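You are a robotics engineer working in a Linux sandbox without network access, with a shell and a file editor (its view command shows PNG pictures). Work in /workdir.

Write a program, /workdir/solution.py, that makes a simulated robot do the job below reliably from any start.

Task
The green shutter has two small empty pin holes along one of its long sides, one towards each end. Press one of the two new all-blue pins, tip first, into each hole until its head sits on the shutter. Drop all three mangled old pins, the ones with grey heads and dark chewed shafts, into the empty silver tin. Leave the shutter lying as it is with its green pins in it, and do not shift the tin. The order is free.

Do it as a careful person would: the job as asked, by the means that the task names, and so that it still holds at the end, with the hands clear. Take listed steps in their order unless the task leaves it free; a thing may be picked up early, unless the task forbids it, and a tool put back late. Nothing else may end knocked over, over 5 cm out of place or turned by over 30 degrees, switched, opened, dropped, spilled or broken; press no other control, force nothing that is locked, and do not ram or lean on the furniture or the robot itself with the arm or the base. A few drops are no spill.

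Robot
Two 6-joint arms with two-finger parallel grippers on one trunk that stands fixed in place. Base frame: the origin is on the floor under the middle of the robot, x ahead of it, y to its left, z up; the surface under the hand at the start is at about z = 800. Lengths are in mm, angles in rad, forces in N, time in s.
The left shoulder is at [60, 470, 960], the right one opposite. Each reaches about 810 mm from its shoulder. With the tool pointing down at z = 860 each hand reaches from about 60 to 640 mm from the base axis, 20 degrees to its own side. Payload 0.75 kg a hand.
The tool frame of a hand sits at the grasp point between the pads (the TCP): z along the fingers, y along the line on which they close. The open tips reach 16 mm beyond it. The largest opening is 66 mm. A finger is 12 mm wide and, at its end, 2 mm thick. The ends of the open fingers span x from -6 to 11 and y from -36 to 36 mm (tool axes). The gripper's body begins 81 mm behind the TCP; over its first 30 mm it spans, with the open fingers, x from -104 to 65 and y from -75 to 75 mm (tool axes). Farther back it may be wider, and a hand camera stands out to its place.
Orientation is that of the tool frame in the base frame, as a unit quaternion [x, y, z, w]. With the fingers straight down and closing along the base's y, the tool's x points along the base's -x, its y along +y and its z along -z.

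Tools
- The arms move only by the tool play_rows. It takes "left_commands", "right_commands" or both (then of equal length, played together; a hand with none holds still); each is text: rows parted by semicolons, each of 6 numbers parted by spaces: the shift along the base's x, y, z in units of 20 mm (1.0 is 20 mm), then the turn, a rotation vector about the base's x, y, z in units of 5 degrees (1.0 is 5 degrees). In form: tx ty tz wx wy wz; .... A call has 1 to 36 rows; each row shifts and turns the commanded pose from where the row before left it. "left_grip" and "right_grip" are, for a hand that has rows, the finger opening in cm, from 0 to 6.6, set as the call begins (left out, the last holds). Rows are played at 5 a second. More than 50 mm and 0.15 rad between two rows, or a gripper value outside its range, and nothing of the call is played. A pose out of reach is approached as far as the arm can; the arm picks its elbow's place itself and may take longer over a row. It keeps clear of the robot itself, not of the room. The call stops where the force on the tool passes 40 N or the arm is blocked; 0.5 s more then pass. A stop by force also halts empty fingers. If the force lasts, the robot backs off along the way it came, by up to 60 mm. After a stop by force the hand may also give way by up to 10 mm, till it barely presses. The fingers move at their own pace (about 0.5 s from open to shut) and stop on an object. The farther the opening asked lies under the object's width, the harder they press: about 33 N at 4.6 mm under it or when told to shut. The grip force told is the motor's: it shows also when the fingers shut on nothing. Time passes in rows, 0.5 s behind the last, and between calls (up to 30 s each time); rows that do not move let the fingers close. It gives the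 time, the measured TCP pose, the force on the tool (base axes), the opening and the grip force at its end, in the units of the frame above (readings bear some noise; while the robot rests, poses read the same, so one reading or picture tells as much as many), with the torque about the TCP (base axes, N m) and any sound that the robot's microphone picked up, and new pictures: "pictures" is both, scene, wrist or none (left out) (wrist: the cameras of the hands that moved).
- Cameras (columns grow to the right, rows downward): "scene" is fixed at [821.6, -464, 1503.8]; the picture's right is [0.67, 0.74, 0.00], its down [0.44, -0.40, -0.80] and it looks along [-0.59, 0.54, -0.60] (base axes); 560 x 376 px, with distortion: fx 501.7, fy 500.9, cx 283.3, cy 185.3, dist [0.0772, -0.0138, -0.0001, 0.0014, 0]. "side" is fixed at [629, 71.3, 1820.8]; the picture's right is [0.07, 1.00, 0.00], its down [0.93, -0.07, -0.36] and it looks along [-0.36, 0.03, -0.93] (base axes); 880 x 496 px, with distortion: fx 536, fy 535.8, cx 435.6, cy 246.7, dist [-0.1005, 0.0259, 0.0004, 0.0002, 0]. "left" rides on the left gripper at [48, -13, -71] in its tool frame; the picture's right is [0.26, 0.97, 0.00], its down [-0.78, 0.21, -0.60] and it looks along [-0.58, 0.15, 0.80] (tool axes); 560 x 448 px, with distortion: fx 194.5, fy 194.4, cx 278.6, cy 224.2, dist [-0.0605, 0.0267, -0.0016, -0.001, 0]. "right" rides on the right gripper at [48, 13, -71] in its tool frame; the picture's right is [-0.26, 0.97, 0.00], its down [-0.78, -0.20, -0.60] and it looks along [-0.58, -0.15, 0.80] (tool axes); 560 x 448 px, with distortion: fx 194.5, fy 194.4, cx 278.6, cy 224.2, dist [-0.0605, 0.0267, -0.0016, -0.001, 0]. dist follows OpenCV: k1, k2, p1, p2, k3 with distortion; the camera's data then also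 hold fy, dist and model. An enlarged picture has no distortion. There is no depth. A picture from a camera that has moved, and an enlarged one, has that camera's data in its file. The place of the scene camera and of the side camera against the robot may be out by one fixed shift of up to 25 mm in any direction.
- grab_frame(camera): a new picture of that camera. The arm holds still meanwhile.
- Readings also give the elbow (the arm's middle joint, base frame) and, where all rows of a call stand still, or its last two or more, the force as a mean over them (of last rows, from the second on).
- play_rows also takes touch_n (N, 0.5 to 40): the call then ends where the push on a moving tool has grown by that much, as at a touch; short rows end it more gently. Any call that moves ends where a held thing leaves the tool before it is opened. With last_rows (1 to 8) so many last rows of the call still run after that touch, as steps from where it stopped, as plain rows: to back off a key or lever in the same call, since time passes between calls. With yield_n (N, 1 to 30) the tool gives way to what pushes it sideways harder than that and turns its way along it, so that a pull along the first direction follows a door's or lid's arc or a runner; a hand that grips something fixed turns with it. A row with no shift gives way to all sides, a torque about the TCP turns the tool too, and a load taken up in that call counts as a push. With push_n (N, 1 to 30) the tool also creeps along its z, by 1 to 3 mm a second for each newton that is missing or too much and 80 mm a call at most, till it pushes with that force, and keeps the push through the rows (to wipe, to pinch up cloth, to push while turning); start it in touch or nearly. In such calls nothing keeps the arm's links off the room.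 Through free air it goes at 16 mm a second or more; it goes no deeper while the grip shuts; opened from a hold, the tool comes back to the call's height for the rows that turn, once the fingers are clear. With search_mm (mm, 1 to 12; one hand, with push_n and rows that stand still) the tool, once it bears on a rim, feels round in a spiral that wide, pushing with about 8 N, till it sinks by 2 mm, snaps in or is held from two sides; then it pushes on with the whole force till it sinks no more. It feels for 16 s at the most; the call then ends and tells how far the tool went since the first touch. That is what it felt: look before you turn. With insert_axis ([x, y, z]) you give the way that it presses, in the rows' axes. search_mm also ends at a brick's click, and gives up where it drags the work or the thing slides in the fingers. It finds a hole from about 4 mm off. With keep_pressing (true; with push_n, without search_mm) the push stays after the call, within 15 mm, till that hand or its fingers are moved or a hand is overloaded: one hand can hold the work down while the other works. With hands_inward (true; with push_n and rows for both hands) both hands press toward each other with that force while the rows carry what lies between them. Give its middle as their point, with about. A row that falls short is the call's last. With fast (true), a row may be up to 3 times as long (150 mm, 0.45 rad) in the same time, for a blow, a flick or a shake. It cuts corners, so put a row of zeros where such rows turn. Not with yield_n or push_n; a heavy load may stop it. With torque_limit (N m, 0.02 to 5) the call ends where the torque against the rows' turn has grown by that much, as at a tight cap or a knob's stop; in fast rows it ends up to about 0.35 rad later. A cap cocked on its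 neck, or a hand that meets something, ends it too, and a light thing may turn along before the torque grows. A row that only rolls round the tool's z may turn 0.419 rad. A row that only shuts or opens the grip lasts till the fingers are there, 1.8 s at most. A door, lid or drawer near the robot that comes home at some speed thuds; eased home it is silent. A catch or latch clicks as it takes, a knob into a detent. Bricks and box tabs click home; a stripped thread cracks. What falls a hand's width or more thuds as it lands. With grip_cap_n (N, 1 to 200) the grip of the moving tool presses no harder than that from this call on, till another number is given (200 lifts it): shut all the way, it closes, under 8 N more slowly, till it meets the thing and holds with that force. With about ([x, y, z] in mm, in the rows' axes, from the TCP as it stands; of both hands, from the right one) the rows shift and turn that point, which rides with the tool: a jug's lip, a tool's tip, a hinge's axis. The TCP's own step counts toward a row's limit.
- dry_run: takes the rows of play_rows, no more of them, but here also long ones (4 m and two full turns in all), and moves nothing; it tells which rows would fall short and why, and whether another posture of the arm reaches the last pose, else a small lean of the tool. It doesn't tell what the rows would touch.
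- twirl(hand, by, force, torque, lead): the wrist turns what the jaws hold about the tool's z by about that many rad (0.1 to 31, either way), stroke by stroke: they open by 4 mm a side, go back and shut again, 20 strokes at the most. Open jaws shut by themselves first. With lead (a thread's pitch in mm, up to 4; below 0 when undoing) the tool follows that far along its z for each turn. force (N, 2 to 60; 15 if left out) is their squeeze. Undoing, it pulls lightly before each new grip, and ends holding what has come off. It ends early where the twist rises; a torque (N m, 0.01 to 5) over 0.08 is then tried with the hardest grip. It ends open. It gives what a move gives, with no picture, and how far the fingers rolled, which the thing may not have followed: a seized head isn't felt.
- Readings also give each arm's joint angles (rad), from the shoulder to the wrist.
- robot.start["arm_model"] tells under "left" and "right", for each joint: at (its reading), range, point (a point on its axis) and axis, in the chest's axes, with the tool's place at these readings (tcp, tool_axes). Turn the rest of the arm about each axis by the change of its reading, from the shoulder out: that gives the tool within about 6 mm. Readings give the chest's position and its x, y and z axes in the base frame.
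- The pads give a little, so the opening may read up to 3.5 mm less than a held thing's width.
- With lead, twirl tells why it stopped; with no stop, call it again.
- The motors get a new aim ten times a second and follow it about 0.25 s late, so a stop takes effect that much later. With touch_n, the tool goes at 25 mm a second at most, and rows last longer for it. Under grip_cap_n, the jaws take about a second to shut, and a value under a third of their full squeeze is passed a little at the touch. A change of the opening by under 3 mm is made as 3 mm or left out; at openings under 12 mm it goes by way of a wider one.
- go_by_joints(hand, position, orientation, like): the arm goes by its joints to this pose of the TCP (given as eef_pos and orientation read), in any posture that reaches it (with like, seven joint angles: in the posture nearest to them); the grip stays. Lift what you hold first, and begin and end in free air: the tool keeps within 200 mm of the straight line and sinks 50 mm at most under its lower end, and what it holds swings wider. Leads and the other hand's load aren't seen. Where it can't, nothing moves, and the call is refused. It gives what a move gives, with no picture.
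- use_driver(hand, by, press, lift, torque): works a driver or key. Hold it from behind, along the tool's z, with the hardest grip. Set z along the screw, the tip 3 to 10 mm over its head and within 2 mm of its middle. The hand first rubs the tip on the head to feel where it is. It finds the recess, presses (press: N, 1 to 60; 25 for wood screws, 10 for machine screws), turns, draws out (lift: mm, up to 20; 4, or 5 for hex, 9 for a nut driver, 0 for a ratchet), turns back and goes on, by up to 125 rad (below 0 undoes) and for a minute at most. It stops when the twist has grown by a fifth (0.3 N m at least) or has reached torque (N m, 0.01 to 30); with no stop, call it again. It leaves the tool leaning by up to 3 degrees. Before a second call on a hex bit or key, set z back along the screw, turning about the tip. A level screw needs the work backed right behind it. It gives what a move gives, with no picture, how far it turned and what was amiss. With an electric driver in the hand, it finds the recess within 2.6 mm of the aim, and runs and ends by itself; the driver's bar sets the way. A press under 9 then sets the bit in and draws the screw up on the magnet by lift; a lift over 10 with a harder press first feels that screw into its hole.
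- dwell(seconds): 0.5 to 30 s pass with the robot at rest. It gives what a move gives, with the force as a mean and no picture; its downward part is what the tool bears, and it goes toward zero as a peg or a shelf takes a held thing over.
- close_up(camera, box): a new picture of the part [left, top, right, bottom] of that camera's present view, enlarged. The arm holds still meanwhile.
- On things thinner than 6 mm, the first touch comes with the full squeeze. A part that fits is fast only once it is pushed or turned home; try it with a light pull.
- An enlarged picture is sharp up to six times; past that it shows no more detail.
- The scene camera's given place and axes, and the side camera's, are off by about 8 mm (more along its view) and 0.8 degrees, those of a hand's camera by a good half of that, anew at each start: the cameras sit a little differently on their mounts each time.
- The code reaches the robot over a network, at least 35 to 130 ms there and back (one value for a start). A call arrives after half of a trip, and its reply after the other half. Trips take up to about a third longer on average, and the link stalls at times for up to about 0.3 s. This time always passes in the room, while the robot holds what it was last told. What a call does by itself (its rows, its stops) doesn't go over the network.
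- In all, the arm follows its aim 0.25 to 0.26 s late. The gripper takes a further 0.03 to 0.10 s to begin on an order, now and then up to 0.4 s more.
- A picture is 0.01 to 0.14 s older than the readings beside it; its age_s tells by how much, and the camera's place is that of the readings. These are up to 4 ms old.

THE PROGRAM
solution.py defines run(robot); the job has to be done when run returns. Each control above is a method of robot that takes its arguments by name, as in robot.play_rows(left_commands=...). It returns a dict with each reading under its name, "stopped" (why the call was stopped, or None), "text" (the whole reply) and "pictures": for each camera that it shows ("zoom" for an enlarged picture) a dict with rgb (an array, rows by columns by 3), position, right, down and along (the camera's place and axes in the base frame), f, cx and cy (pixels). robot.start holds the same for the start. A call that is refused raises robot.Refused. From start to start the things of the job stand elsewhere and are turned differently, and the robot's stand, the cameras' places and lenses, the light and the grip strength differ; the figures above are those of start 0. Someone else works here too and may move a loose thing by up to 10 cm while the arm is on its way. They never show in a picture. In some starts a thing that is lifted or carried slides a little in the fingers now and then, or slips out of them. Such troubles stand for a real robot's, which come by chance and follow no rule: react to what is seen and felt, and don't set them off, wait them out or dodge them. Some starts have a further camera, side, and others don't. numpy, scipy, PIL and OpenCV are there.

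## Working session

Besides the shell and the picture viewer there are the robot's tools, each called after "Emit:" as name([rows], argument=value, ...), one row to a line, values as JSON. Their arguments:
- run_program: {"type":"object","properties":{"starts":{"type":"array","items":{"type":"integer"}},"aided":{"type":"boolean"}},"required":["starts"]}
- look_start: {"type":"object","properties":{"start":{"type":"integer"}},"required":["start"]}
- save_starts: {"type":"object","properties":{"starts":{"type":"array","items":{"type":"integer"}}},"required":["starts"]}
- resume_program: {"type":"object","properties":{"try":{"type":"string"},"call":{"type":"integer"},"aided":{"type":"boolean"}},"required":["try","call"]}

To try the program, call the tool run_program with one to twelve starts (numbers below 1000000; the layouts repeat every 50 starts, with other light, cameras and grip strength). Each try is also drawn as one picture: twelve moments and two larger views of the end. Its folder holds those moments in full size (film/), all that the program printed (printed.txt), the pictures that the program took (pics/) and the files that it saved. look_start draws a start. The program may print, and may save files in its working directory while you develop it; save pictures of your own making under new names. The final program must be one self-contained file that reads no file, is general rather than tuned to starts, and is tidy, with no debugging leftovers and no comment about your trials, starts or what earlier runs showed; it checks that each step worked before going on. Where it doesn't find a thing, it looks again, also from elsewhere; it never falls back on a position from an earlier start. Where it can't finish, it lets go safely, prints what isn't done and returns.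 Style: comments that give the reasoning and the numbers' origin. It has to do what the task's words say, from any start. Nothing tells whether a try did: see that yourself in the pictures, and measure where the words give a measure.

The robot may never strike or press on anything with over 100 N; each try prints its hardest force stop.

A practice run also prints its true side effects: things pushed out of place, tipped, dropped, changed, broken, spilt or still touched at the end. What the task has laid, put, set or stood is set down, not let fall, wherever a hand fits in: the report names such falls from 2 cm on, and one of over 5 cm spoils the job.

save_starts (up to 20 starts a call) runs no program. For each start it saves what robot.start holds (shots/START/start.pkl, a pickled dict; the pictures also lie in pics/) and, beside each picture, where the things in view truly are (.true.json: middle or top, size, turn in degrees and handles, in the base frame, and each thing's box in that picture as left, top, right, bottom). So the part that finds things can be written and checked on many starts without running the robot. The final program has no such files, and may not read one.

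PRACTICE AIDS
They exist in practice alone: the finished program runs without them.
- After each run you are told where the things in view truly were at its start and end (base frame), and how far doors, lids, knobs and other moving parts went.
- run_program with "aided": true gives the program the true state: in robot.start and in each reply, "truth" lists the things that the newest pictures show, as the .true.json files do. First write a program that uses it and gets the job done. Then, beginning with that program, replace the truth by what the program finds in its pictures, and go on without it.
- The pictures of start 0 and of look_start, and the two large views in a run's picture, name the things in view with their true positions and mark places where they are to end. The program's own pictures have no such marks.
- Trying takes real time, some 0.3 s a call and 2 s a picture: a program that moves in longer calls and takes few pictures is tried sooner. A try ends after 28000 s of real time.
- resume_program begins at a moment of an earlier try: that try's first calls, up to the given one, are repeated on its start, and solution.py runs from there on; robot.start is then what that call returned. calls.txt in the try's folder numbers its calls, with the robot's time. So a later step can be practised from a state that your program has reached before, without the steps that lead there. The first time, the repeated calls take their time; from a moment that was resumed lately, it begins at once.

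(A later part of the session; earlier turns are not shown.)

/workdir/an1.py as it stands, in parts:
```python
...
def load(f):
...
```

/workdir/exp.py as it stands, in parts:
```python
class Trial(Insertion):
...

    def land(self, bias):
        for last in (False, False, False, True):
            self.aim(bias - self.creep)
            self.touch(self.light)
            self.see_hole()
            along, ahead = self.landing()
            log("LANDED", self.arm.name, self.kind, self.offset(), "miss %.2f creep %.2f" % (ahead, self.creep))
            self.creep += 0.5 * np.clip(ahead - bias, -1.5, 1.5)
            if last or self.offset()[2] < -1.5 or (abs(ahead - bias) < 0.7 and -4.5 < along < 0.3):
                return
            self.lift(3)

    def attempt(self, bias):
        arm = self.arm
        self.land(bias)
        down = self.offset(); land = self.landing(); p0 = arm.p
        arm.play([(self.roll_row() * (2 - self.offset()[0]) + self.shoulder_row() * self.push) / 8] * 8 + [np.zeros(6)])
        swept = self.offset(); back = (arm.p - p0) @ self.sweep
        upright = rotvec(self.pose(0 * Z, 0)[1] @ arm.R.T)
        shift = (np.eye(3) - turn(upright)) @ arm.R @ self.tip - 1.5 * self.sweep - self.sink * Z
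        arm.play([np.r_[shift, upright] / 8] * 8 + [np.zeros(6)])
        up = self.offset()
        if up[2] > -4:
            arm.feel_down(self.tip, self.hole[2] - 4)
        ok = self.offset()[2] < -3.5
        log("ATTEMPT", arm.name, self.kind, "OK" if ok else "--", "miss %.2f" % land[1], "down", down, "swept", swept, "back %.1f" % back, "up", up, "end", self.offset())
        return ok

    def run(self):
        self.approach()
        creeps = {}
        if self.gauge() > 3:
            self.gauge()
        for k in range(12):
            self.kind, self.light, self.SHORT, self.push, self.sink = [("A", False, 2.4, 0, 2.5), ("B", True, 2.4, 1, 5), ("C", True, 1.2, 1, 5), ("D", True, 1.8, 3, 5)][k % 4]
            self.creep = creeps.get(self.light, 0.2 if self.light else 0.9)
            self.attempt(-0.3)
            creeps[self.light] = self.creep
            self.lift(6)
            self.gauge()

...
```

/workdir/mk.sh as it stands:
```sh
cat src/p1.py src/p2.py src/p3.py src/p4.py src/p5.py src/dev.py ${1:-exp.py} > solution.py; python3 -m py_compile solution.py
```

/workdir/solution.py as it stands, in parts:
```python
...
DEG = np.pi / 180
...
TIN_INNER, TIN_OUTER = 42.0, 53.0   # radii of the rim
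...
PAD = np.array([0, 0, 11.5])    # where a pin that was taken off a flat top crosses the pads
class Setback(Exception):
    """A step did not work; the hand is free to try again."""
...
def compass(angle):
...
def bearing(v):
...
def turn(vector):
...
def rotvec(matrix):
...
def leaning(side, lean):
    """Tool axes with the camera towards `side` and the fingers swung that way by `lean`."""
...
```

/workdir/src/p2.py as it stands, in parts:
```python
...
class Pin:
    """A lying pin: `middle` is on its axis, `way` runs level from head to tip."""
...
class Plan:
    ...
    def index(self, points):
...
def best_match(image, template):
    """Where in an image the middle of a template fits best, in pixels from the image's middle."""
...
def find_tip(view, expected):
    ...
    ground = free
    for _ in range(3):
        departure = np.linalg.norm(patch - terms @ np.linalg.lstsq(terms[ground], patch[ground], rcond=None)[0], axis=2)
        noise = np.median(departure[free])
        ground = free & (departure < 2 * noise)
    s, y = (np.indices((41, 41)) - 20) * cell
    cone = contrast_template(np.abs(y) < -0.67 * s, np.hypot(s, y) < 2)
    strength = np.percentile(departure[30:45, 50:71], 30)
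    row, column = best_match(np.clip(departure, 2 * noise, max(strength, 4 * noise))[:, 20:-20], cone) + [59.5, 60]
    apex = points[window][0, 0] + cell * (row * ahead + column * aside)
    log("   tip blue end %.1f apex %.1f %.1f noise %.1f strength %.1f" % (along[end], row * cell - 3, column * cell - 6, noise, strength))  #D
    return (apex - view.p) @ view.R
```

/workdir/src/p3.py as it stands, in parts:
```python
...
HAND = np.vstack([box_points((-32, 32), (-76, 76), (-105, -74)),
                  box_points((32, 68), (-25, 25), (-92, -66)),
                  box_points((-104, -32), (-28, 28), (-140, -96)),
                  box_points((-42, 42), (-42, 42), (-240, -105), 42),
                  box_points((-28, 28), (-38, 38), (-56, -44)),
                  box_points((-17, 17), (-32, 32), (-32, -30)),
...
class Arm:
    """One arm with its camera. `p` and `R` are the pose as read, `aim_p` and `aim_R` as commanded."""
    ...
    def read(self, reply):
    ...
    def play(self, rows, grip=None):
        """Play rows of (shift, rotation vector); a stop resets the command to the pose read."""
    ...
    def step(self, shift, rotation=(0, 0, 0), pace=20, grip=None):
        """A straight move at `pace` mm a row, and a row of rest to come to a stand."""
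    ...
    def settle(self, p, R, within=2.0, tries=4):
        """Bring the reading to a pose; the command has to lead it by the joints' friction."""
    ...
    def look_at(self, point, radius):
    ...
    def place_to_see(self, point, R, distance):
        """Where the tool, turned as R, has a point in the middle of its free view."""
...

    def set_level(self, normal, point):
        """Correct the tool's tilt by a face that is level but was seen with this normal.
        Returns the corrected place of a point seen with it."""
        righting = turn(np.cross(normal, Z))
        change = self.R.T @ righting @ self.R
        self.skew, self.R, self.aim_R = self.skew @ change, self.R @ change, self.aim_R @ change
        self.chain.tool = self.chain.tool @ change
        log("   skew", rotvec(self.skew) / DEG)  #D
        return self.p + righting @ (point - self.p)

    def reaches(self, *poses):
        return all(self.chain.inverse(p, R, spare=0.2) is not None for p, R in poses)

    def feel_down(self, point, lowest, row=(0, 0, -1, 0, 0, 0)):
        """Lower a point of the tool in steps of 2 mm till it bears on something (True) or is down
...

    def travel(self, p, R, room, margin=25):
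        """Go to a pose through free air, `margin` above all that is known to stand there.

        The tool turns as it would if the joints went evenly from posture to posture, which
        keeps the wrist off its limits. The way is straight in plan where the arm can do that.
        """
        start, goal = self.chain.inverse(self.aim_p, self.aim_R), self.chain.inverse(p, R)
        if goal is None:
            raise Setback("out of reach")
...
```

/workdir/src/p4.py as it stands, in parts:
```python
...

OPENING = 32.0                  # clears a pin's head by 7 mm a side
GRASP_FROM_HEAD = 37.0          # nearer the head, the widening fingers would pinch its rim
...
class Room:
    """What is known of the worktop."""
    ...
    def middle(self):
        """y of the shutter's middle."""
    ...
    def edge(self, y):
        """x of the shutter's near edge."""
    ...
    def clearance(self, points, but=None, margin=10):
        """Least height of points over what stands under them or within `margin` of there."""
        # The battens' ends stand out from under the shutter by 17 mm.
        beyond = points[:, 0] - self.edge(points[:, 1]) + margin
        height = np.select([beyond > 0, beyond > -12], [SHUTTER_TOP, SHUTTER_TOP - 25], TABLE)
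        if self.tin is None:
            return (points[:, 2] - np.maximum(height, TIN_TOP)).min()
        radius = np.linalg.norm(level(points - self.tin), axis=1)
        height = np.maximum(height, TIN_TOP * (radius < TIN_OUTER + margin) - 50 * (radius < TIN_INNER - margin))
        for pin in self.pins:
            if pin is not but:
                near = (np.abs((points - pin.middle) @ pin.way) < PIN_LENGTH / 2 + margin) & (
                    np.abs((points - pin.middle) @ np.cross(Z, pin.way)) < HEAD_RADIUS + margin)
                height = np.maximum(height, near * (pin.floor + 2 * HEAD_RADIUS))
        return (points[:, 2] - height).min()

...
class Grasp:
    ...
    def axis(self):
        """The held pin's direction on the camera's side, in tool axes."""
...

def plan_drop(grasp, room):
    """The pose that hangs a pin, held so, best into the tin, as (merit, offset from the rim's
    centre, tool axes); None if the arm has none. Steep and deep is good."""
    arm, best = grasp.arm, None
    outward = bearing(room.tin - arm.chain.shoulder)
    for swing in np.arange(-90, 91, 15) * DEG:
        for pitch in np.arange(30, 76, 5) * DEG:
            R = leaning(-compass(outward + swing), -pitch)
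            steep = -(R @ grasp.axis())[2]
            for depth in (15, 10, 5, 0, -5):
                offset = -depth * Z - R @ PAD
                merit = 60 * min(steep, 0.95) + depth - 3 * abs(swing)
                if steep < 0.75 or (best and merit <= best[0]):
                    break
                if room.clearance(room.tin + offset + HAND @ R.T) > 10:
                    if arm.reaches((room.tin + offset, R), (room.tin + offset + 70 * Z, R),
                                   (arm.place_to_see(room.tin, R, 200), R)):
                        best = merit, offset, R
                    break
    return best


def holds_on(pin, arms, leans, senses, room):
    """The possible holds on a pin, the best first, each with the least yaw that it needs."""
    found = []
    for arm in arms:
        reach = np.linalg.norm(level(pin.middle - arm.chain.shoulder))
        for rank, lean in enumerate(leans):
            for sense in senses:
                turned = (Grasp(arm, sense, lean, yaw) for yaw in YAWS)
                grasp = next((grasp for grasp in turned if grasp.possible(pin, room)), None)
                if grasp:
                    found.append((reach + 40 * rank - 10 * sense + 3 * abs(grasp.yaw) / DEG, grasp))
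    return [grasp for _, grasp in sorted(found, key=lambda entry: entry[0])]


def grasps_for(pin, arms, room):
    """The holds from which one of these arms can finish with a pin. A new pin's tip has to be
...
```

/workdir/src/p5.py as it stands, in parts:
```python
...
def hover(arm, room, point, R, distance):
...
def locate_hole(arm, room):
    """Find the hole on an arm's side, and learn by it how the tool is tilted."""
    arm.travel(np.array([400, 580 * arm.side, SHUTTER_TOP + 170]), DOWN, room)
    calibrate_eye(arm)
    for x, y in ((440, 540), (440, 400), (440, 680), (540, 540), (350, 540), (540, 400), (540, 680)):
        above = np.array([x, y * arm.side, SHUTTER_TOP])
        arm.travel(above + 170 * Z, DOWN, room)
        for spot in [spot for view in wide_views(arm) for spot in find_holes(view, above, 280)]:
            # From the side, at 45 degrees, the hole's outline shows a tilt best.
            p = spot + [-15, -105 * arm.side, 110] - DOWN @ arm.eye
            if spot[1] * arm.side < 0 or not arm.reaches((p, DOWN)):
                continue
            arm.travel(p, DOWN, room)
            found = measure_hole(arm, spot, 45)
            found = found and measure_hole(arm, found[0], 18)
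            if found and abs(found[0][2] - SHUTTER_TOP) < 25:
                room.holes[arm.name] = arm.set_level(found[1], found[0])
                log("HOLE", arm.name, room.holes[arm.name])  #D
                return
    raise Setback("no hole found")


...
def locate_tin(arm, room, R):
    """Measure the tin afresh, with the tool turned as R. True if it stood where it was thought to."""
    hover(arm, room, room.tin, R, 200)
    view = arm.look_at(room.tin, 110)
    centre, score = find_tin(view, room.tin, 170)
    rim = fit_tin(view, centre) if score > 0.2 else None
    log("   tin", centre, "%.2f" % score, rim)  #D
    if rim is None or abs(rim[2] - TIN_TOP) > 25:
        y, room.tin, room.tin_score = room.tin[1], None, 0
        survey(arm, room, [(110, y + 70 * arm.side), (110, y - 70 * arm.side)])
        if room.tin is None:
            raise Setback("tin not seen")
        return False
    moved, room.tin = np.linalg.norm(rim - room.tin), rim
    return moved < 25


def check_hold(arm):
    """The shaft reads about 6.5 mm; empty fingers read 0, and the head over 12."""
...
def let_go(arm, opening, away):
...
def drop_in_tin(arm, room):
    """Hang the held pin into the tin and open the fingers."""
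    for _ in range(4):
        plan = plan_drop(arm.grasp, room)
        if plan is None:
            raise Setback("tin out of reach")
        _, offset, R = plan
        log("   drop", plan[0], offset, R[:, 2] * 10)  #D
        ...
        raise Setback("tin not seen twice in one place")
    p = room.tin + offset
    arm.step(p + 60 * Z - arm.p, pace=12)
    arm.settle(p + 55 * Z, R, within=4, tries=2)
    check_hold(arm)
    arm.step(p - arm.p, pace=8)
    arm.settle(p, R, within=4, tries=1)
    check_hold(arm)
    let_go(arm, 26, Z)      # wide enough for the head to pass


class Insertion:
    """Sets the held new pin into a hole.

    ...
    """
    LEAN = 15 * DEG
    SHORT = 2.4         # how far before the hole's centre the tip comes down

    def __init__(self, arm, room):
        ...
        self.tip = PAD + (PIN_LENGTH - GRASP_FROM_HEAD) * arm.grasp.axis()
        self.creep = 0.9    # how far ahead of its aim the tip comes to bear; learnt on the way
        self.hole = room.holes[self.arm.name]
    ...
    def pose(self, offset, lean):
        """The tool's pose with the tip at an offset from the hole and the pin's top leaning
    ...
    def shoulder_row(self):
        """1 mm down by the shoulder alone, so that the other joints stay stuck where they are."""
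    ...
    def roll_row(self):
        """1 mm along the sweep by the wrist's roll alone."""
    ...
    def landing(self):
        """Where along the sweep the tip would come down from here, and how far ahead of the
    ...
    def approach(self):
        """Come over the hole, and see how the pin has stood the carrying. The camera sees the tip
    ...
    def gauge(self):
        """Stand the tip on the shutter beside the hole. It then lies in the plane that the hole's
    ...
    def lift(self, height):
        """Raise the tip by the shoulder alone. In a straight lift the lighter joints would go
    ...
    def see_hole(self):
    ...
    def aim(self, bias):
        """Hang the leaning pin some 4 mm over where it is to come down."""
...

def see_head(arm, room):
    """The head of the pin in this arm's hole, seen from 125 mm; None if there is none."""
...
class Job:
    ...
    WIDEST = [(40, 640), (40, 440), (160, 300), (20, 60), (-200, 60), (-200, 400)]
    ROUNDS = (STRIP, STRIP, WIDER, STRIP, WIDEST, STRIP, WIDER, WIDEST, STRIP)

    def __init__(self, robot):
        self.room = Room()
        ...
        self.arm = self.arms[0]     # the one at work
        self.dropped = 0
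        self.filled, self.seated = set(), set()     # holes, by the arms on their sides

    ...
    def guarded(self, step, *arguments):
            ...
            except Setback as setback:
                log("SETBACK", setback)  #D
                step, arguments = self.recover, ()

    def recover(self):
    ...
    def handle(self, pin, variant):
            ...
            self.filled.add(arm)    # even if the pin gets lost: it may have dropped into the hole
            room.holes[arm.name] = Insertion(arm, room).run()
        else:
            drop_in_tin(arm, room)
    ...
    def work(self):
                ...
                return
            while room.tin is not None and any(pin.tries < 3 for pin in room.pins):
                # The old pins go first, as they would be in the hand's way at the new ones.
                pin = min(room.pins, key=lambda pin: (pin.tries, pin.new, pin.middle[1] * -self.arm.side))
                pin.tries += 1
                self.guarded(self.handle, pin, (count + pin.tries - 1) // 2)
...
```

View /workdir/view/a.png

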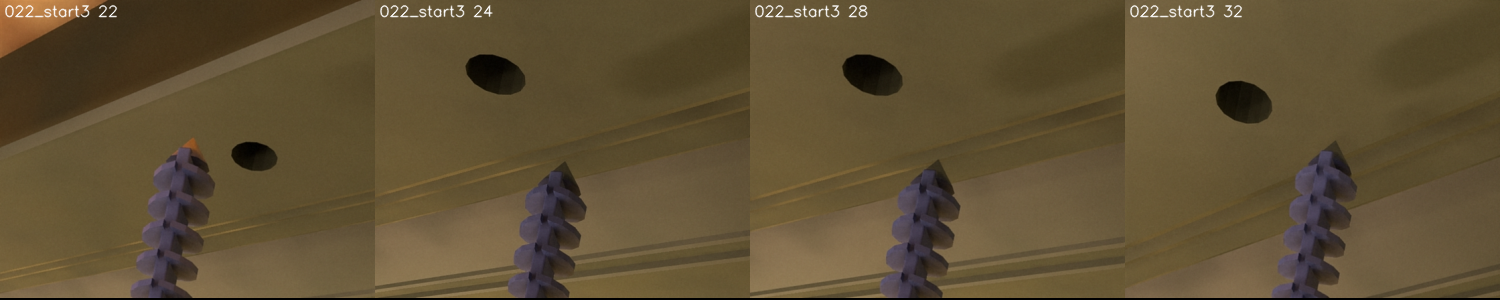

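```bash
cd /workdir && for f in runs/020_* runs/021_* runs/022_*; do grep -E '^   tip blue' $f/log.txt | awk -v f=${f:5} 'BEGIN{printf "%s: ", f} NR<=30{printf "%s,%s ", $6,$7} END{print ""}'; done | cut -c1-290
```

```text
020_start0: 2.3,-1.1 2.3,1.2 2.2,-0.2 2.0,0.0 2.1,0.0 
020_start1: 2.7,1.1 2.6,1.2 2.2,-0.1 2.1,-0.1 2.1,-0.2 2.2,-0.1 2.2,-0.1 2.2,-0.1 2.1,-0.1 2.2,-0.1 2.2,-0.1 2.2,-0.1 2.3,-0.1 3.0,1.2 2.8,1.2 3.1,1.2 3.2,1.2 3.0,1.3 3.0,1.4 3.2,1.3 3.0,1.2 3.1,1.2 2.5,1.0 3.2,1.3 
020_start2: 2.7,1.3 2.6,1.2 2.6,1.2 2.6,1.2 
020_start3: 2.3,0.8 2.2,0.9 2.3,0.9 2.3,1.0 
020_start4: 2.5,1.2 2.4,0.9 2.4,0.9 2.3,0.9 
020_start5: 1.9,0.3 1.9,0.2 2.0,0.3 2.0,0.3 5.4,0.6 2.5,-0.9 2.6,-1.0 2.7,-1.1 
021_start1: 2.1,-0.1 2.0,0.1 2.5,1.1 2.6,1.1 -0.8,1.3 2.4,1.0 
021_start10: 2.3,-0.2 2.1,-0.3 2.3,1.0 2.3,0.9 -1.0,-1.8 2.3,0.9 0.8,1.9 2.1,0.6 2.1,0.5 -0.6,-2.0 2.0,0.5 0.3,2.0 2.2,0.6 2.3,0.6 0.3,2.0 2.3,0.6 -1.0,-2.0 2.0,0.4 2.0,0.5 
021_start3: 2.1,-0.1 2.1,0.0 2.3,1.0 2.4,0.9 1.2,1.8 2.4,1.0 -0.9,1.7 2.5,1.1 2.5,1.1 0.0,-2.0 2.4,1.0 -1.0,1.8 2.8,1.2 4.8,1.0 2.6,1.1 2.6,1.0 2.8,1.1 2.6,1.1 -1.0,-1.7 2.5,0.9 2.3,0.9 -0.8,1.4 2.4,1.0 4.3,0.2 4.8,-0.4 2.5,1.4 
021_start5: 1.4,1.3 2.4,0.9 2.0,-0.6 2.3,-0.3 2.3,-0.6 2.2,-0.5 2.5,-0.5 2.3,-0.8 2.3,-0.5 2.3,-0.4 2.3,-0.5 3.3,-1.0 2.7,-1.0 2.4,-0.8 2.5,-0.8 
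021_start6: 
021_start7: 0.6,-1.8 1.9,0.3 0.5,-1.8 2.0,0.1 
021_start8: 2.1,0.0 2.0,0.1 1.3,2.0 2.4,0.9 
021_start9: 
022_start10: 2.5,1.1 2.4,1.0 2.3,1.0 2.3,1.0 2.4,1.1 2.4,0.9 2.3,1.0 2.5,1.0 2.4,0.9 2.4,0.9 2.4,0.9 2.4,0.9 2.5,1.0 2.4,1.0 2.2,-0.2 2.0,-0.3 2.0,-0.4 2.0,-0.4 2.0,-0.3 2.0,-0.3 2.0,-0.4 2.1,-0.4 2.0,-0.4 2.2,-0.3 2.2,-0.5 2.1,-0.5 2.2,-0.5 2.2,-0.5 
022_start3: 2.7,1.0 2.5,1.1 -0.4,-1.4 2.7,1.6 2.6,1.0 2.5,1.0 2.5,1.0 2.4,1.1 2.6,1.1 2.7,1.1 2.7,1.1 2.3,1.2 2.5,1.1 2.7,1.1 2.1,0.1 2.0,0.1 2.0,0.0 2.1,0.1 1.9,0.0 2.0,0.1 2.0,0.1 2.0,0.1 2.1,0.1 2.0,0.1 2.0,0.1 2.0,0.1 2.0,0.1 2.1,0.1 
022_start5: 2.3,1.0 2.1,0.8 2.2,0.8 2.2,0.9 2.1,0.9 2.1,1.0 2.3,0.9 2.3,1.1 2.1,0.9 1.8,1.4 2.1,0.8 1.4,1.6 2.2,0.8 2.3,0.9 2.2,-0.2 2.3,-0.4 2.3,-0.6 2.3,-0.7 2.4,-0.6 2.2,-0.5 2.2,-0.5 2.3,-0.6 2.5,-0.7 2.3,-0.6 2.5,-0.5 2.5,-0.6 2.4,-0.4 2.5,-0.5 2.3,-0.5 
022_start9: 1.6,1.6 2.1,0.8 2.1,0.8 2.1,0.9 2.2,0.8 2.1,0.8 2.1,0.8 2.1,0.8 2.1,0.8 2.1,0.9 2.2,0.9 2.1,0.8 2.2,0.8 2.2,0.9 2.4,0.1 2.2,0.3 2.4,0.2 2.4,0.1 2.5,0.1 2.3,0.1 2.1,0.1 2.2,0.1 2.2,0.1 2.2,0.1 2.3,0.0 2.4,0.1 2.4,0.0 2.4,0.1 2.5,0.1 
```

```bash
cd /workdir && cp -r src src_v2 && python3 - <<'E'
def sub(f,a,b):
    s=open(f).read(); assert s.count(a)==1,(f,a,s.count(a)); open(f,'w').write(s.replace(a,b))
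def cut(f,a,b,new):
    s=open(f).read(); i=s.index(a); j=s.index(b,i); open(f,'w').write(s[:i]+new+s[j:])
sub('src/p2.py','''    row, column = best_match(np.clip(departure, 2 * noise, max(strength, 4 * noise))[:, 20:-20], cone) + [59.5, 60]
''','''    # The point lies 1.7 to 3.3 mm beyond the last blue rib, and within 1.4 mm of the ribs' middle.
    row, column = best_match(np.clip(departure, 2 * noise, max(strength, 4 * noise))[27:84, 26:95], cone) + [55, 60]
''')
cut('src/p3.py','    def set_level(self','    def reaches(self','''    def set_skew(self, skew):
        change = self.skew.T @ skew
        self.skew, self.R, self.aim_R = skew, self.R @ change, self.aim_R @ change
        self.chain.tool = self.chain.tool @ change
        log("   skew", rotvec(self.skew) / DEG)  #D

    def set_level(self, point, normal):
        """Correct the tool's tilt by a face that is level but was seen with this normal.
        Returns the corrected place of a point seen with it."""
        righting = turn(np.cross(normal, Z))
        self.set_skew(self.skew @ self.R.T @ righting @ self.R)
        return self.p + righting @ (point - self.p)

''')
sub('src/p3.py','def travel(self, p, R, room, margin=25):','def travel(self, p, R, room, margin=35):')
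sub('src/p4.py','''TIN_TOP * (radius < TIN_OUTER + margin) - 50 * (radius < TIN_INNER - margin))''','''TIN_TOP * (radius < TIN_OUTER + margin))''')
cut('src/p4.py','def plan_drop(','def holds_on(','''def plan_drop(grasp, room):
    """The pose that hangs a pin, held so, best into the tin, as (merit, offset from the rim's
    centre, tool axes); None if the arm has none. The tin slides at a touch, so only the pin goes
    in and the hand stays over the rim. Steep is good, but head first a pin has to lean by over
    20 degrees, or it stays standing."""
    arm, best = grasp.arm, None
    outward = bearing(room.tin - arm.chain.shoulder)
    for swing in np.arange(-90, 91, 15) * DEG:
        for pitch in np.arange(25, 76, 5) * DEG:
            R = leaning(-compass(outward + swing), -pitch)
            steep = -(R @ grasp.axis())[2]
            for height in (18, 24):
                offset = height * Z - R @ PAD
                merit = 60 * min(steep, 0.95) - height - 3 * abs(swing)
                if not 0.75 < steep < (0.88 if grasp.sense < 0 else 1.01) or (best and merit <= best[0]):
                    break
                if room.clearance(room.tin + offset + HAND @ R.T) > 10:
                    if arm.reaches((room.tin + offset, R), (room.tin + offset + 60 * Z, R),
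                                   (arm.place_to_see(room.tin, R, TIN_SIGHT), R)):
                        best = merit, offset, R
                    break
    return best


''')
sub('src/p4.py','''OPENING = 32.0 ''','''TIN_SIGHT = 165                 # the whole rim shows from here, and a pin that slips falls in
OPENING = 32.0 ''')
f='src/p5.py'
s=open(f).read().replace('set_level(found[1], found[0])','set_level(*found)'); open(f,'w').write(s)
sub(f,'''    hover(arm, room, room.tin, R, 200)
    view = arm.look_at(room.tin, 110)''','''    hover(arm, room, room.tin, R, TIN_SIGHT)
    view = arm.look_at(room.tin, 100)''')
sub(f,'return moved < 25','return moved < 20')
cut(f,'    p = room.tin + offset\n','class Insertion','''    p = room.tin + offset
    arm.step(p + 35 * Z - arm.p, pace=10)
    arm.settle(p + 30 * Z, R, within=4, tries=2)
    arm.step(p - arm.p, pace=6)
    check_hold(arm)
    let_go(arm, 26, Z)      # wide enough for the head to pass


''')
sub(f,'SHORT = 2.4 ','SHORT = 1.3 ')
sub(f,'self.creep = 0.9 ','self.creep = 0.0 ')
cut(f,'    def land(self','def see_head(','''    def land(self, bias):
        """Set the pin on the hole's rim so that the sweep will pass `bias` ahead of the centre.
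        A landing costs the shutter nothing, so it is repeated till the picture shows a good one.
        It ends by height: a push big enough to be felt would make the pin stick on the rim."""
        for last in (False, False, False, True):
            self.aim(bias - self.creep)
            self.arm.feel_down(self.tip, self.hole[2] + 2.2, self.shoulder_row())
            self.arm.feel_down(self.tip, self.hole[2] + 0.7, self.shoulder_row() / 2)
            self.see_hole()
            along, ahead = self.landing()
            log("LANDED", self.arm.name, self.offset(), "miss %.2f creep %.2f" % (ahead, self.creep))  #D
            self.creep += 0.5 * np.clip(ahead - bias, -1.5, 1.5)
            if last or self.offset()[2] < -1.5 or (abs(ahead - bias) < 0.7 and -3.5 < along < 0.3):
                return
            self.lift(3)

    def attempt(self, bias):
        """One try at the hole. True if the pin went in."""
        arm = self.arm
        self.land(bias)
        down = self.offset(); land = self.landing()  #D
        # Aimed 2 mm past the centre, the soft joints hold the tip on the far wall with about 3 N.
        arm.play([(self.roll_row() * (2 - self.offset()[0]) + self.shoulder_row()) / 8] * 8 + [np.zeros(6)])
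        swept = self.offset()  #D
        upright = rotvec(self.pose(0 * Z, 0)[1] @ arm.R.T)
        shift = (np.eye(3) - turn(upright)) @ arm.R @ self.tip - 1.5 * self.sweep - 5 * Z
        arm.play([np.r_[shift, upright] / 8] * 8 + [np.zeros(6)])
        up = self.offset()  #D
        arm.feel_down(self.tip, self.hole[2] - 23)
        log("ATTEMPT", arm.name, "OK" if self.offset()[2] < -7 else "--", "bias", bias, "miss %.2f" % land[1], "down", down, "swept", swept, "up", up, "end", self.offset())  #D
        return self.offset()[2] < -7

    def run(self):
        """Leaves the pin standing in the hole and the hand clear."""
        self.approach()
        for bias in (-0.4, -0.4, -1.1, 0.3, -0.4, -1.7, 1.0):
            # A tip that was far off means that the pin stood askew on its edge.
            if self.gauge() > 4:
                self.gauge()
            if self.attempt(bias):
                self.arm.step(2 * Z)
                let_go(self.arm, OPENING, -self.arm.R[:, 2])
                return
            self.lift(6)
            check_hold(self.arm)
        raise Setback("pin would not go in")


''')
sub(f,'''            room.holes[arm.name] = Insertion(arm, room).run()
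''','''            skew = arm.skew
            try:
                Insertion(arm, room).run()
            finally:
                arm.set_skew(skew)  # the tilt learnt there holds for that posture alone
''')
sub(f,'''        self.dropped = 0
''','''        self.dropped = self.setbacks = 0
''')
sub(f,'''                log("SETBACK", setback)  #D
''','''                log("SETBACK", setback)  #D
                self.setbacks += 1
''')
sub(f,'''            while room.tin is not None and any(pin.tries < 3 for pin in room.pins):
''','''            while room.tin is not None and any(pin.tries < 3 for pin in room.pins):
                if self.setbacks > self.PATIENCE:
                    return
''')
sub(f,'''WIDEST, STRIP)
''','''WIDEST, STRIP)
    PATIENCE = 8    # setbacks
''')
E
: > exp.py; sh mk.sh; cat > t8.py <<'E'
import pickle
exec(open('solution.py').read().split('import pickle')[0])
def log(*a): pass
class Rb: pass
rb=Rb(); rb.start=pickle.load(open('shots/0/start.pkl','rb'))
arms=[Arm(rb,n) for n in ('left','right')]
for sx in (600,650):
  for sy in (0,150):
    for ty in (40,70,110):
      room=Room(); room.holes={'left':np.array([sx-167,sy+545,889.]),'right':np.array([sx-167,sy-545,889.])}
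      room.tin=np.array([sx-290+25,sy+ty,874.])
      out=[]
      for y in (-206,-106,234):
        pin=Pin(np.array([sx-290,sy+y,807.]),Y,False,800,0)
        room.pins=[pin]
        g=grasps_for(pin,arms,room)
        out.append((len(g),)+((g[0].arm.name,g[0].sense,round(g[0].lean/DEG),round(g[0].yaw/DEG),round(plan_drop(g[0],room)[0])) if g else ()))
      print(sx,sy,ty,out)
E
python3 t8.py
```

```text
600 0 40 [(10, 'right', 1, 20, 0, 38), (7, 'right', 1, 20, 0, 38), (10, 'left', -1, 20, 0, 33)]
600 0 70 [(10, 'right', 1, 20, 0, 38), (8, 'right', 1, 20, 0, 38), (7, 'left', -1, 20, 0, 33)]
600 0 110 [(10, 'right', 1, 20, 0, 38), (11, 'right', 1, 20, 0, 38), (7, 'left', -1, 20, 0, 33)]
600 150 40 [(12, 'right', 1, 20, 0, 39), (9, 'right', 1, 20, 0, 39), (10, 'left', -1, 20, 0, 33)]
600 150 70 [(12, 'right', 1, 20, 0, 39), (10, 'right', 1, 20, 0, 39), (7, 'left', -1, 20, 0, 33)]
600 150 110 [(5, 'left', -1, 20, 0, 34), (6, 'left', -1, 20, 0, 34), (7, 'left', -1, 20, 0, 34)]
650 0 40 [(10, 'right', 1, 20, 0, 38), (7, 'right', 1, 20, 0, 38), (10, 'left', -1, 20, 0, 34)]
650 0 70 [(10, 'right', 1, 20, 0, 38), (8, 'right', 1, 20, 0, 38), (7, 'left', -1, 20, 0, 33)]
650 0 110 [(10, 'right', 1, 20, 0, 38), (12, 'right', 1, 20, 0, 38), (7, 'left', -1, 20, 0, 33)]
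650 150 40 [(11, 'right', 1, 20, 0, 39), (7, 'right', 1, 20, 0, 39), (10, 'left', -1, 20, 0, 33)]
650 150 70 [(10, 'right', 1, 20, 0, 38), (8, 'right', 1, 20, 0, 38), (7, 'left', -1, 20, 0, 33)]
650 150 110 [(4, 'left', -1, 20, 0, 33), (5, 'left', -1, 20, 0, 33), (7, 'left', -1, 20, 0, 33)]
```

Emit:
run_program(starts=[6,7,11,12,13,14,15,16])

```text
start 6: the program ran to its end; ended at 554 s after 377 calls; force stops 0; side effects: none; picture: runs/023_start6/film.png
truly, at the start (base frame, mm): green shutter middle [600.0, 150.0, 876.0], turned 0.0 degrees; mangled pin middle [311.0, 44.0, 806.0], turned 0.0 degrees; scrap tin middle [302.0, 181.0, 837.0], turned 146.0 degrees; mangled pin middle [309.0, 384.0, 806.0], turned 0.0 degrees; mangled pin middle [310.0, -56.0, 806.0], turned 1.0 degrees; new shutter pin middle [310.0, -244.0, 807.0], turned 1.0 degrees; new shutter pin middle [310.0, 544.0, 807.0], turned -179.0 degrees; pine batten middle [600.0, 650.0, 832.0], turned -90.0 degrees
truly, at the end (base frame, mm): green shutter middle [599.0, 150.0, 876.0], turned 0.0 degrees; mangled pin middle [300.0, 181.0, 819.0], turned 12.0 degrees; scrap tin middle [302.0, 181.0, 837.0], turned 146.0 degrees; mangled pin middle [288.0, 164.0, 815.0], turned 57.0 degrees; mangled pin middle [305.0, 186.0, 810.0], turned 146.0 degrees; new shutter pin middle [433.0, 695.0, 855.0], turned -66.0 degrees; new shutter pin middle [431.0, -395.0, 855.0], turned -22.0 degrees; pine batten middle [600.0, 650.0, 832.0], turned -90.0 degrees
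truly, parts that move: top oak drawer slides from 0 (shut) to 396 (open) mm: 0 at the start, 0 to 0 on the way, 0 at the end; second oak drawer slides from 0 (shut) to 396 (open) mm: 0 at the start, 0 to 0 on the way, 0 at the end; left cupboard door turns from 0 (shut) to 100 (open) degrees: 0 at the start, 0 to 0 on the way, 0 at the end; right cupboard door turns from 0 (shut) to 100 (open) degrees: 0 at the start, 0 to 0 on the way, 0 at the end

start 7: the program ran to its end; ended at 979 s after 679 calls; force stops 0; side effects: none; picture: runs/023_start7/film.png
truly, at the start (base frame, mm): green shutter middle [600.0, 50.0, 876.0], turned 0.0 degrees; mangled pin middle [311.0, -56.0, 806.0], turned 0.0 degrees; scrap tin middle [306.0, 130.0, 837.0], turned -58.0 degrees; mangled pin middle [309.0, 284.0, 806.0], turned 0.0 degrees; mangled pin middle [310.0, -156.0, 806.0], turned 1.0 degrees; new shutter pin middle [310.0, 444.0, 807.0], turned -179.0 degrees; new shutter pin middle [310.0, -344.0, 807.0], turned 1.0 degrees
truly, at the end (base frame, mm): green shutter middle [599.0, 50.0, 876.0], turned 0.0 degrees; mangled pin middle [298.0, 159.0, 842.0], turned 87.0 degrees; scrap tin middle [306.0, 130.0, 837.0], turned -58.0 degrees; mangled pin middle [300.0, 132.0, 817.0], turned 106.0 degrees; mangled pin middle [308.0, 126.0, 810.0], turned -8.0 degrees; new shutter pin middle [432.0, 594.0, 855.0], turned -160.0 degrees; new shutter pin middle [432.0, -496.0, 855.0], turned -25.0 degrees; pine batten middle [600.0, 550.0, 832.0], turned -90.0 degrees; pine batten middle [600.0, -450.0, 832.0], turned -90.0 degrees
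truly, parts that move: top oak drawer slides from 0 (shut) to 396 (open) mm: 0 at the start, 0 to 0 on the way, 0 at the end; second oak drawer slides from 0 (shut) to 396 (open) mm: 0 at the start, 0 to 0 on the way, 0 at the end; right cupboard door turns from 0 (shut) to 100 (open) degrees: 0 at the start, 0 to 0 on the way, 0 at the end; left cupboard door turns from 0 (shut) to 100 (open) degrees: 0 at the start, 0 to 0 on the way, 0 at the end

start 11: the program ran to its end; ended at 487 s after 342 calls; force stops 0; side effects: none; picture: runs/023_start11/film.png
truly, at the start (base frame, mm): green shutter middle [600.0, 150.0, 876.0], turned 0.0 degrees; mangled pin middle [311.0, 44.0, 806.0], turned 0.0 degrees; scrap tin middle [326.0, 176.0, 837.0], turned 64.0 degrees; mangled pin middle [309.0, 384.0, 806.0], turned 0.0 degrees; mangled pin middle [310.0, -56.0, 806.0], turned 1.0 degrees; new shutter pin middle [310.0, -244.0, 807.0], turned 1.0 degrees; new shutter pin middle [310.0, 544.0, 807.0], turned -179.0 degrees
truly, at the end (base frame, mm): green shutter middle [599.0, 150.0, 876.0], turned 0.0 degrees; mangled pin middle [305.0, 162.0, 810.0], turned -135.0 degrees; scrap tin middle [326.0, 176.0, 837.0], turned 64.0 degrees; mangled pin middle [345.0, 146.0, 842.0], turned 22.0 degrees; mangled pin middle [349.0, 196.0, 842.0], turned -122.0 degrees; new shutter pin middle [433.0, 695.0, 855.0], turned -70.0 degrees; new shutter pin middle [431.0, -395.0, 855.0], turned -20.0 degrees; pine batten middle [600.0, 650.0, 832.0], turned -90.0 degrees
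truly, parts that move: top oak drawer slides from 0 (shut) to 396 (open) mm: 0 at the start, 0 to 0 on the way, 0 at the end; second oak drawer slides from 0 (shut) to 396 (open) mm: 0 at the start, 0 to 0 on the way, 0 at the end; left cupboard door turns from 0 (shut) to 100 (open) degrees: 0 at the start, 0 to 0 on the way, 0 at the end; right cupboard door turns from 0 (shut) to 100 (open) degrees: 0 at the start, 0 to 0 on the way, 0 at the end

start 12: the program ran to its end; ended at 548 s after 372 calls; force stops 3, the hardest at 40 N; side effects: none; picture: runs/023_start12/film.png
truly, at the start (base frame, mm): green shutter middle [650.0, 100.0, 876.0], turned 0.0 degrees; mangled pin middle [361.0, -6.0, 806.0], turned 0.0 degrees; scrap tin middle [365.0, 204.0, 837.0], turned 129.0 degrees; mangled pin middle [359.0, 334.0, 806.0], turned 0.0 degrees; mangled pin middle [360.0, -106.0, 806.0], turned 1.0 degrees; new shutter pin middle [360.0, 494.0, 807.0], turned -179.0 degrees; new shutter pin middle [360.0, -294.0, 807.0], turned 1.0 degrees
truly, at the end (base frame, mm): green shutter middle [651.0, 100.0, 876.0], turned 0.0 degrees; mangled pin middle [369.0, 208.0, 810.0], turned 71.0 degrees; scrap tin middle [365.0, 204.0, 837.0], turned 129.0 degrees; mangled pin middle [349.0, 235.0, 842.0], turned -129.0 degrees; mangled pin middle [370.0, 211.0, 817.0], turned 170.0 degrees; new shutter pin middle [483.0, 645.0, 855.0], turned -78.0 degrees; new shutter pin middle [484.0, -445.0, 855.0], turned -22.0 degrees
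truly, parts that move: top oak drawer slides from 0 (shut) to 396 (open) mm: 0 at the start, 0 to 0 on the way, 0 at the end; second oak drawer slides from 0 (shut) to 396 (open) mm: 0 at the start, 0 to 0 on the way, 0 at the end; left cupboard door turns from 0 (shut) to 100 (open) degrees: 0 at the start, 0 to 0 on the way, 0 at the end; right cupboard door turns from 0 (shut) to 100 (open) degrees: 0 at the start, 0 to 0 on the way, 0 at the end

start 13: the program ran to its end; ended at 720 s after 486 calls; force stops 0; side effects: none; picture: runs/023_start13/film.png
truly, at the start (base frame, mm): green shutter middle [600.0, 100.0, 876.0], turned 0.0 degrees; mangled pin middle [311.0, -6.0, 806.0], turned 0.0 degrees; scrap tin middle [293.0, 105.0, 837.0], turned 6.0 degrees; mangled pin middle [309.0, 334.0, 806.0], turned 0.0 degrees; mangled pin middle [310.0, -106.0, 806.0], turned 1.0 degrees; new shutter pin middle [310.0, -294.0, 807.0], turned 1.0 degrees; new shutter pin middle [310.0, 494.0, 807.0], turned -179.0 degrees
truly, at the end (base frame, mm): green shutter middle [599.0, 100.0, 876.0], turned 0.0 degrees; mangled pin middle [289.0, 102.0, 810.0], turned 131.0 degrees; scrap tin middle [293.0, 105.0, 837.0], turned 5.0 degrees; mangled pin middle [286.0, 106.0, 818.0], turned 35.0 degrees; mangled pin middle [278.0, 113.0, 813.0], turned 177.0 degrees; new shutter pin middle [432.0, 645.0, 855.0], turned -61.0 degrees; new shutter pin middle [433.0, -445.0, 855.0], turned -21.0 degrees; pine batten middle [600.0, 600.0, 832.0], turned -90.0 degrees; pine batten middle [600.0, -400.0, 832.0], turned -90.0 degrees
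truly, parts that move: top oak drawer slides from 0 (shut) to 396 (open) mm: 0 at the start, 0 to 0 on the way, 0 at the end; second oak drawer slides from 0 (shut) to 396 (open) mm: 0 at the start, 0 to 0 on the way, 0 at the end; left cupboard door turns from 0 (shut) to 100 (open) degrees: 0 at the start, 0 to 0 on the way, 0 at the end; right cupboard door turns from 0 (shut) to 100 (open) degrees: 0 at the start, 0 to 0 on the way, 0 at the end

start 14: the program ran to its end; ended at 485 s after 340 calls; force stops 0; side effects: none; picture: runs/023_start14/film.png
truly, at the start (base frame, mm): green shutter middle [600.0, 50.0, 876.0], turned 0.0 degrees; mangled pin middle [311.0, -56.0, 806.0], turned 0.0 degrees; scrap tin middle [314.0, 152.0, 837.0], turned -155.0 degrees; mangled pin middle [309.0, 284.0, 806.0], turned 0.0 degrees; mangled pin middle [310.0, -156.0, 806.0], turned 1.0 degrees; new shutter pin middle [310.0, 444.0, 807.0], turned -179.0 degrees; new shutter pin middle [310.0, -344.0, 807.0], turned 1.0 degrees; pine batten middle [600.0, 550.0, 832.0], turned -90.0 degrees
truly, at the end (base frame, mm): green shutter middle [600.0, 50.0, 876.0], turned 0.0 degrees; mangled pin middle [290.0, 161.0, 810.0], turned 152.0 degrees; scrap tin middle [314.0, 152.0, 837.0], turned -155.0 degrees; mangled pin middle [327.0, 140.0, 810.0], turned -35.0 degrees; mangled pin middle [305.0, 150.0, 810.0], turned -15.0 degrees; new shutter pin middle [432.0, 594.0, 855.0], turned -113.0 degrees; new shutter pin middle [433.0, -496.0, 855.0], turned -22.0 degrees; pine batten middle [600.0, 550.0, 832.0], turned -90.0 degrees; pine batten middle [600.0, -450.0, 832.0], turned -90.0 degrees
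truly, parts that move: top oak drawer slides from 0 (shut) to 396 (open) mm: 0 at the start, 0 to 0 on the way, 0 at the end; second oak drawer slides from 0 (shut) to 396 (open) mm: 0 at the start, 0 to 0 on the way, 0 at the end; left cupboard door turns from 0 (shut) to 100 (open) degrees: 0 at the start, 0 to 0 on the way, 0 at the end; right cupboard door turns from 0 (shut) to 100 (open) degrees: 0 at the start, 0 to 0 on the way, 0 at the end

start 15: the program ran to its end; ended at 636 s after 481 calls; force stops 0; side effects: none; picture: runs/023_start15/film.png
truly, at the start (base frame, mm): green shutter middle [650.0, 100.0, 876.0], turned 0.0 degrees; mangled pin middle [361.0, -6.0, 806.0], turned 0.0 degrees; scrap tin middle [374.0, 123.0, 837.0], turned -26.0 degrees; mangled pin middle [359.0, 334.0, 806.0], turned 0.0 degrees; mangled pin middle [360.0, -106.0, 806.0], turned 1.0 degrees; new shutter pin middle [360.0, -294.0, 807.0], turned 1.0 degrees; new shutter pin middle [360.0, 494.0, 807.0], turned -179.0 degrees
truly, at the end (base frame, mm): green shutter middle [650.0, 100.0, 876.0], turned 0.0 degrees; mangled pin middle [387.0, 149.0, 842.0], turned 127.0 degrees; scrap tin middle [374.0, 123.0, 837.0], turned -26.0 degrees; mangled pin middle [367.0, 138.0, 810.0], turned 130.0 degrees; mangled pin middle [373.0, 132.0, 816.0], turned -178.0 degrees; new shutter pin middle [484.0, 645.0, 855.0], turned -112.0 degrees; new shutter pin middle [483.0, -445.0, 855.0], turned -23.0 degrees
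truly, parts that move: top oak drawer slides from 0 (shut) to 396 (open) mm: 0 at the start, 0 to 0 on the way, 0 at the end; second oak drawer slides from 0 (shut) to 396 (open) mm: 0 at the start, 0 to 0 on the way, 0 at the end; left cupboard door turns from 0 (shut) to 100 (open) degrees: 0 at the start, 0 to 0 on the way, 0 at the end; right cupboard door turns from 0 (shut) to 100 (open) degrees: 0 at the start, 0 to 0 on the way, 0 at the end

start 16: the program ran to its end; ended at 534 s after 365 calls; force stops 0; side effects: none; picture: runs/023_start16/film.png
truly, at the start (base frame, mm): green shutter middle [600.0, 100.0, 876.0], turned 0.0 degrees; mangled pin middle [311.0, -6.0, 806.0], turned 0.0 degrees; scrap tin middle [315.0, 184.0, 837.0], turned 102.0 degrees; mangled pin middle [309.0, 334.0, 806.0], turned 0.0 degrees; mangled pin middle [310.0, -106.0, 806.0], turned 1.0 degrees; new shutter pin middle [310.0, -294.0, 807.0], turned 1.0 degrees; new shutter pin middle [310.0, 494.0, 807.0], turned -179.0 degrees
truly, at the end (base frame, mm): green shutter middle [600.0, 100.0, 876.0], turned 0.0 degrees; mangled pin middle [323.0, 161.0, 815.0], turned 102.0 degrees; scrap tin middle [315.0, 184.0, 837.0], turned 102.0 degrees; mangled pin middle [310.0, 177.0, 810.0], turned -167.0 degrees; mangled pin middle [318.0, 194.0, 810.0], turned -174.0 degrees; new shutter pin middle [433.0, 645.0, 855.0], turned -62.0 degrees; new shutter pin middle [432.0, -445.0, 855.0], turned -21.0 degrees; pine batten middle [600.0, 600.0, 832.0], turned -90.0 degrees
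truly, parts that move: top oak drawer slides from 0 (shut) to 396 (open) mm: 0 at the start, 0 to 0 on the way, 0 at the end; second oak drawer slides from 0 (shut) to 396 (open) mm: 0 at the start, 0 to 0 on the way, 0 at the end; left cupboard door turns from 0 (shut) to 100 (open) degrees: 0 at the start, 0 to 0 on the way, 0 at the end; right cupboard door turns from 0 (shut) to 100 (open) degrees: 0 at the start, 0 to 0 on the way, 0 at the end
```

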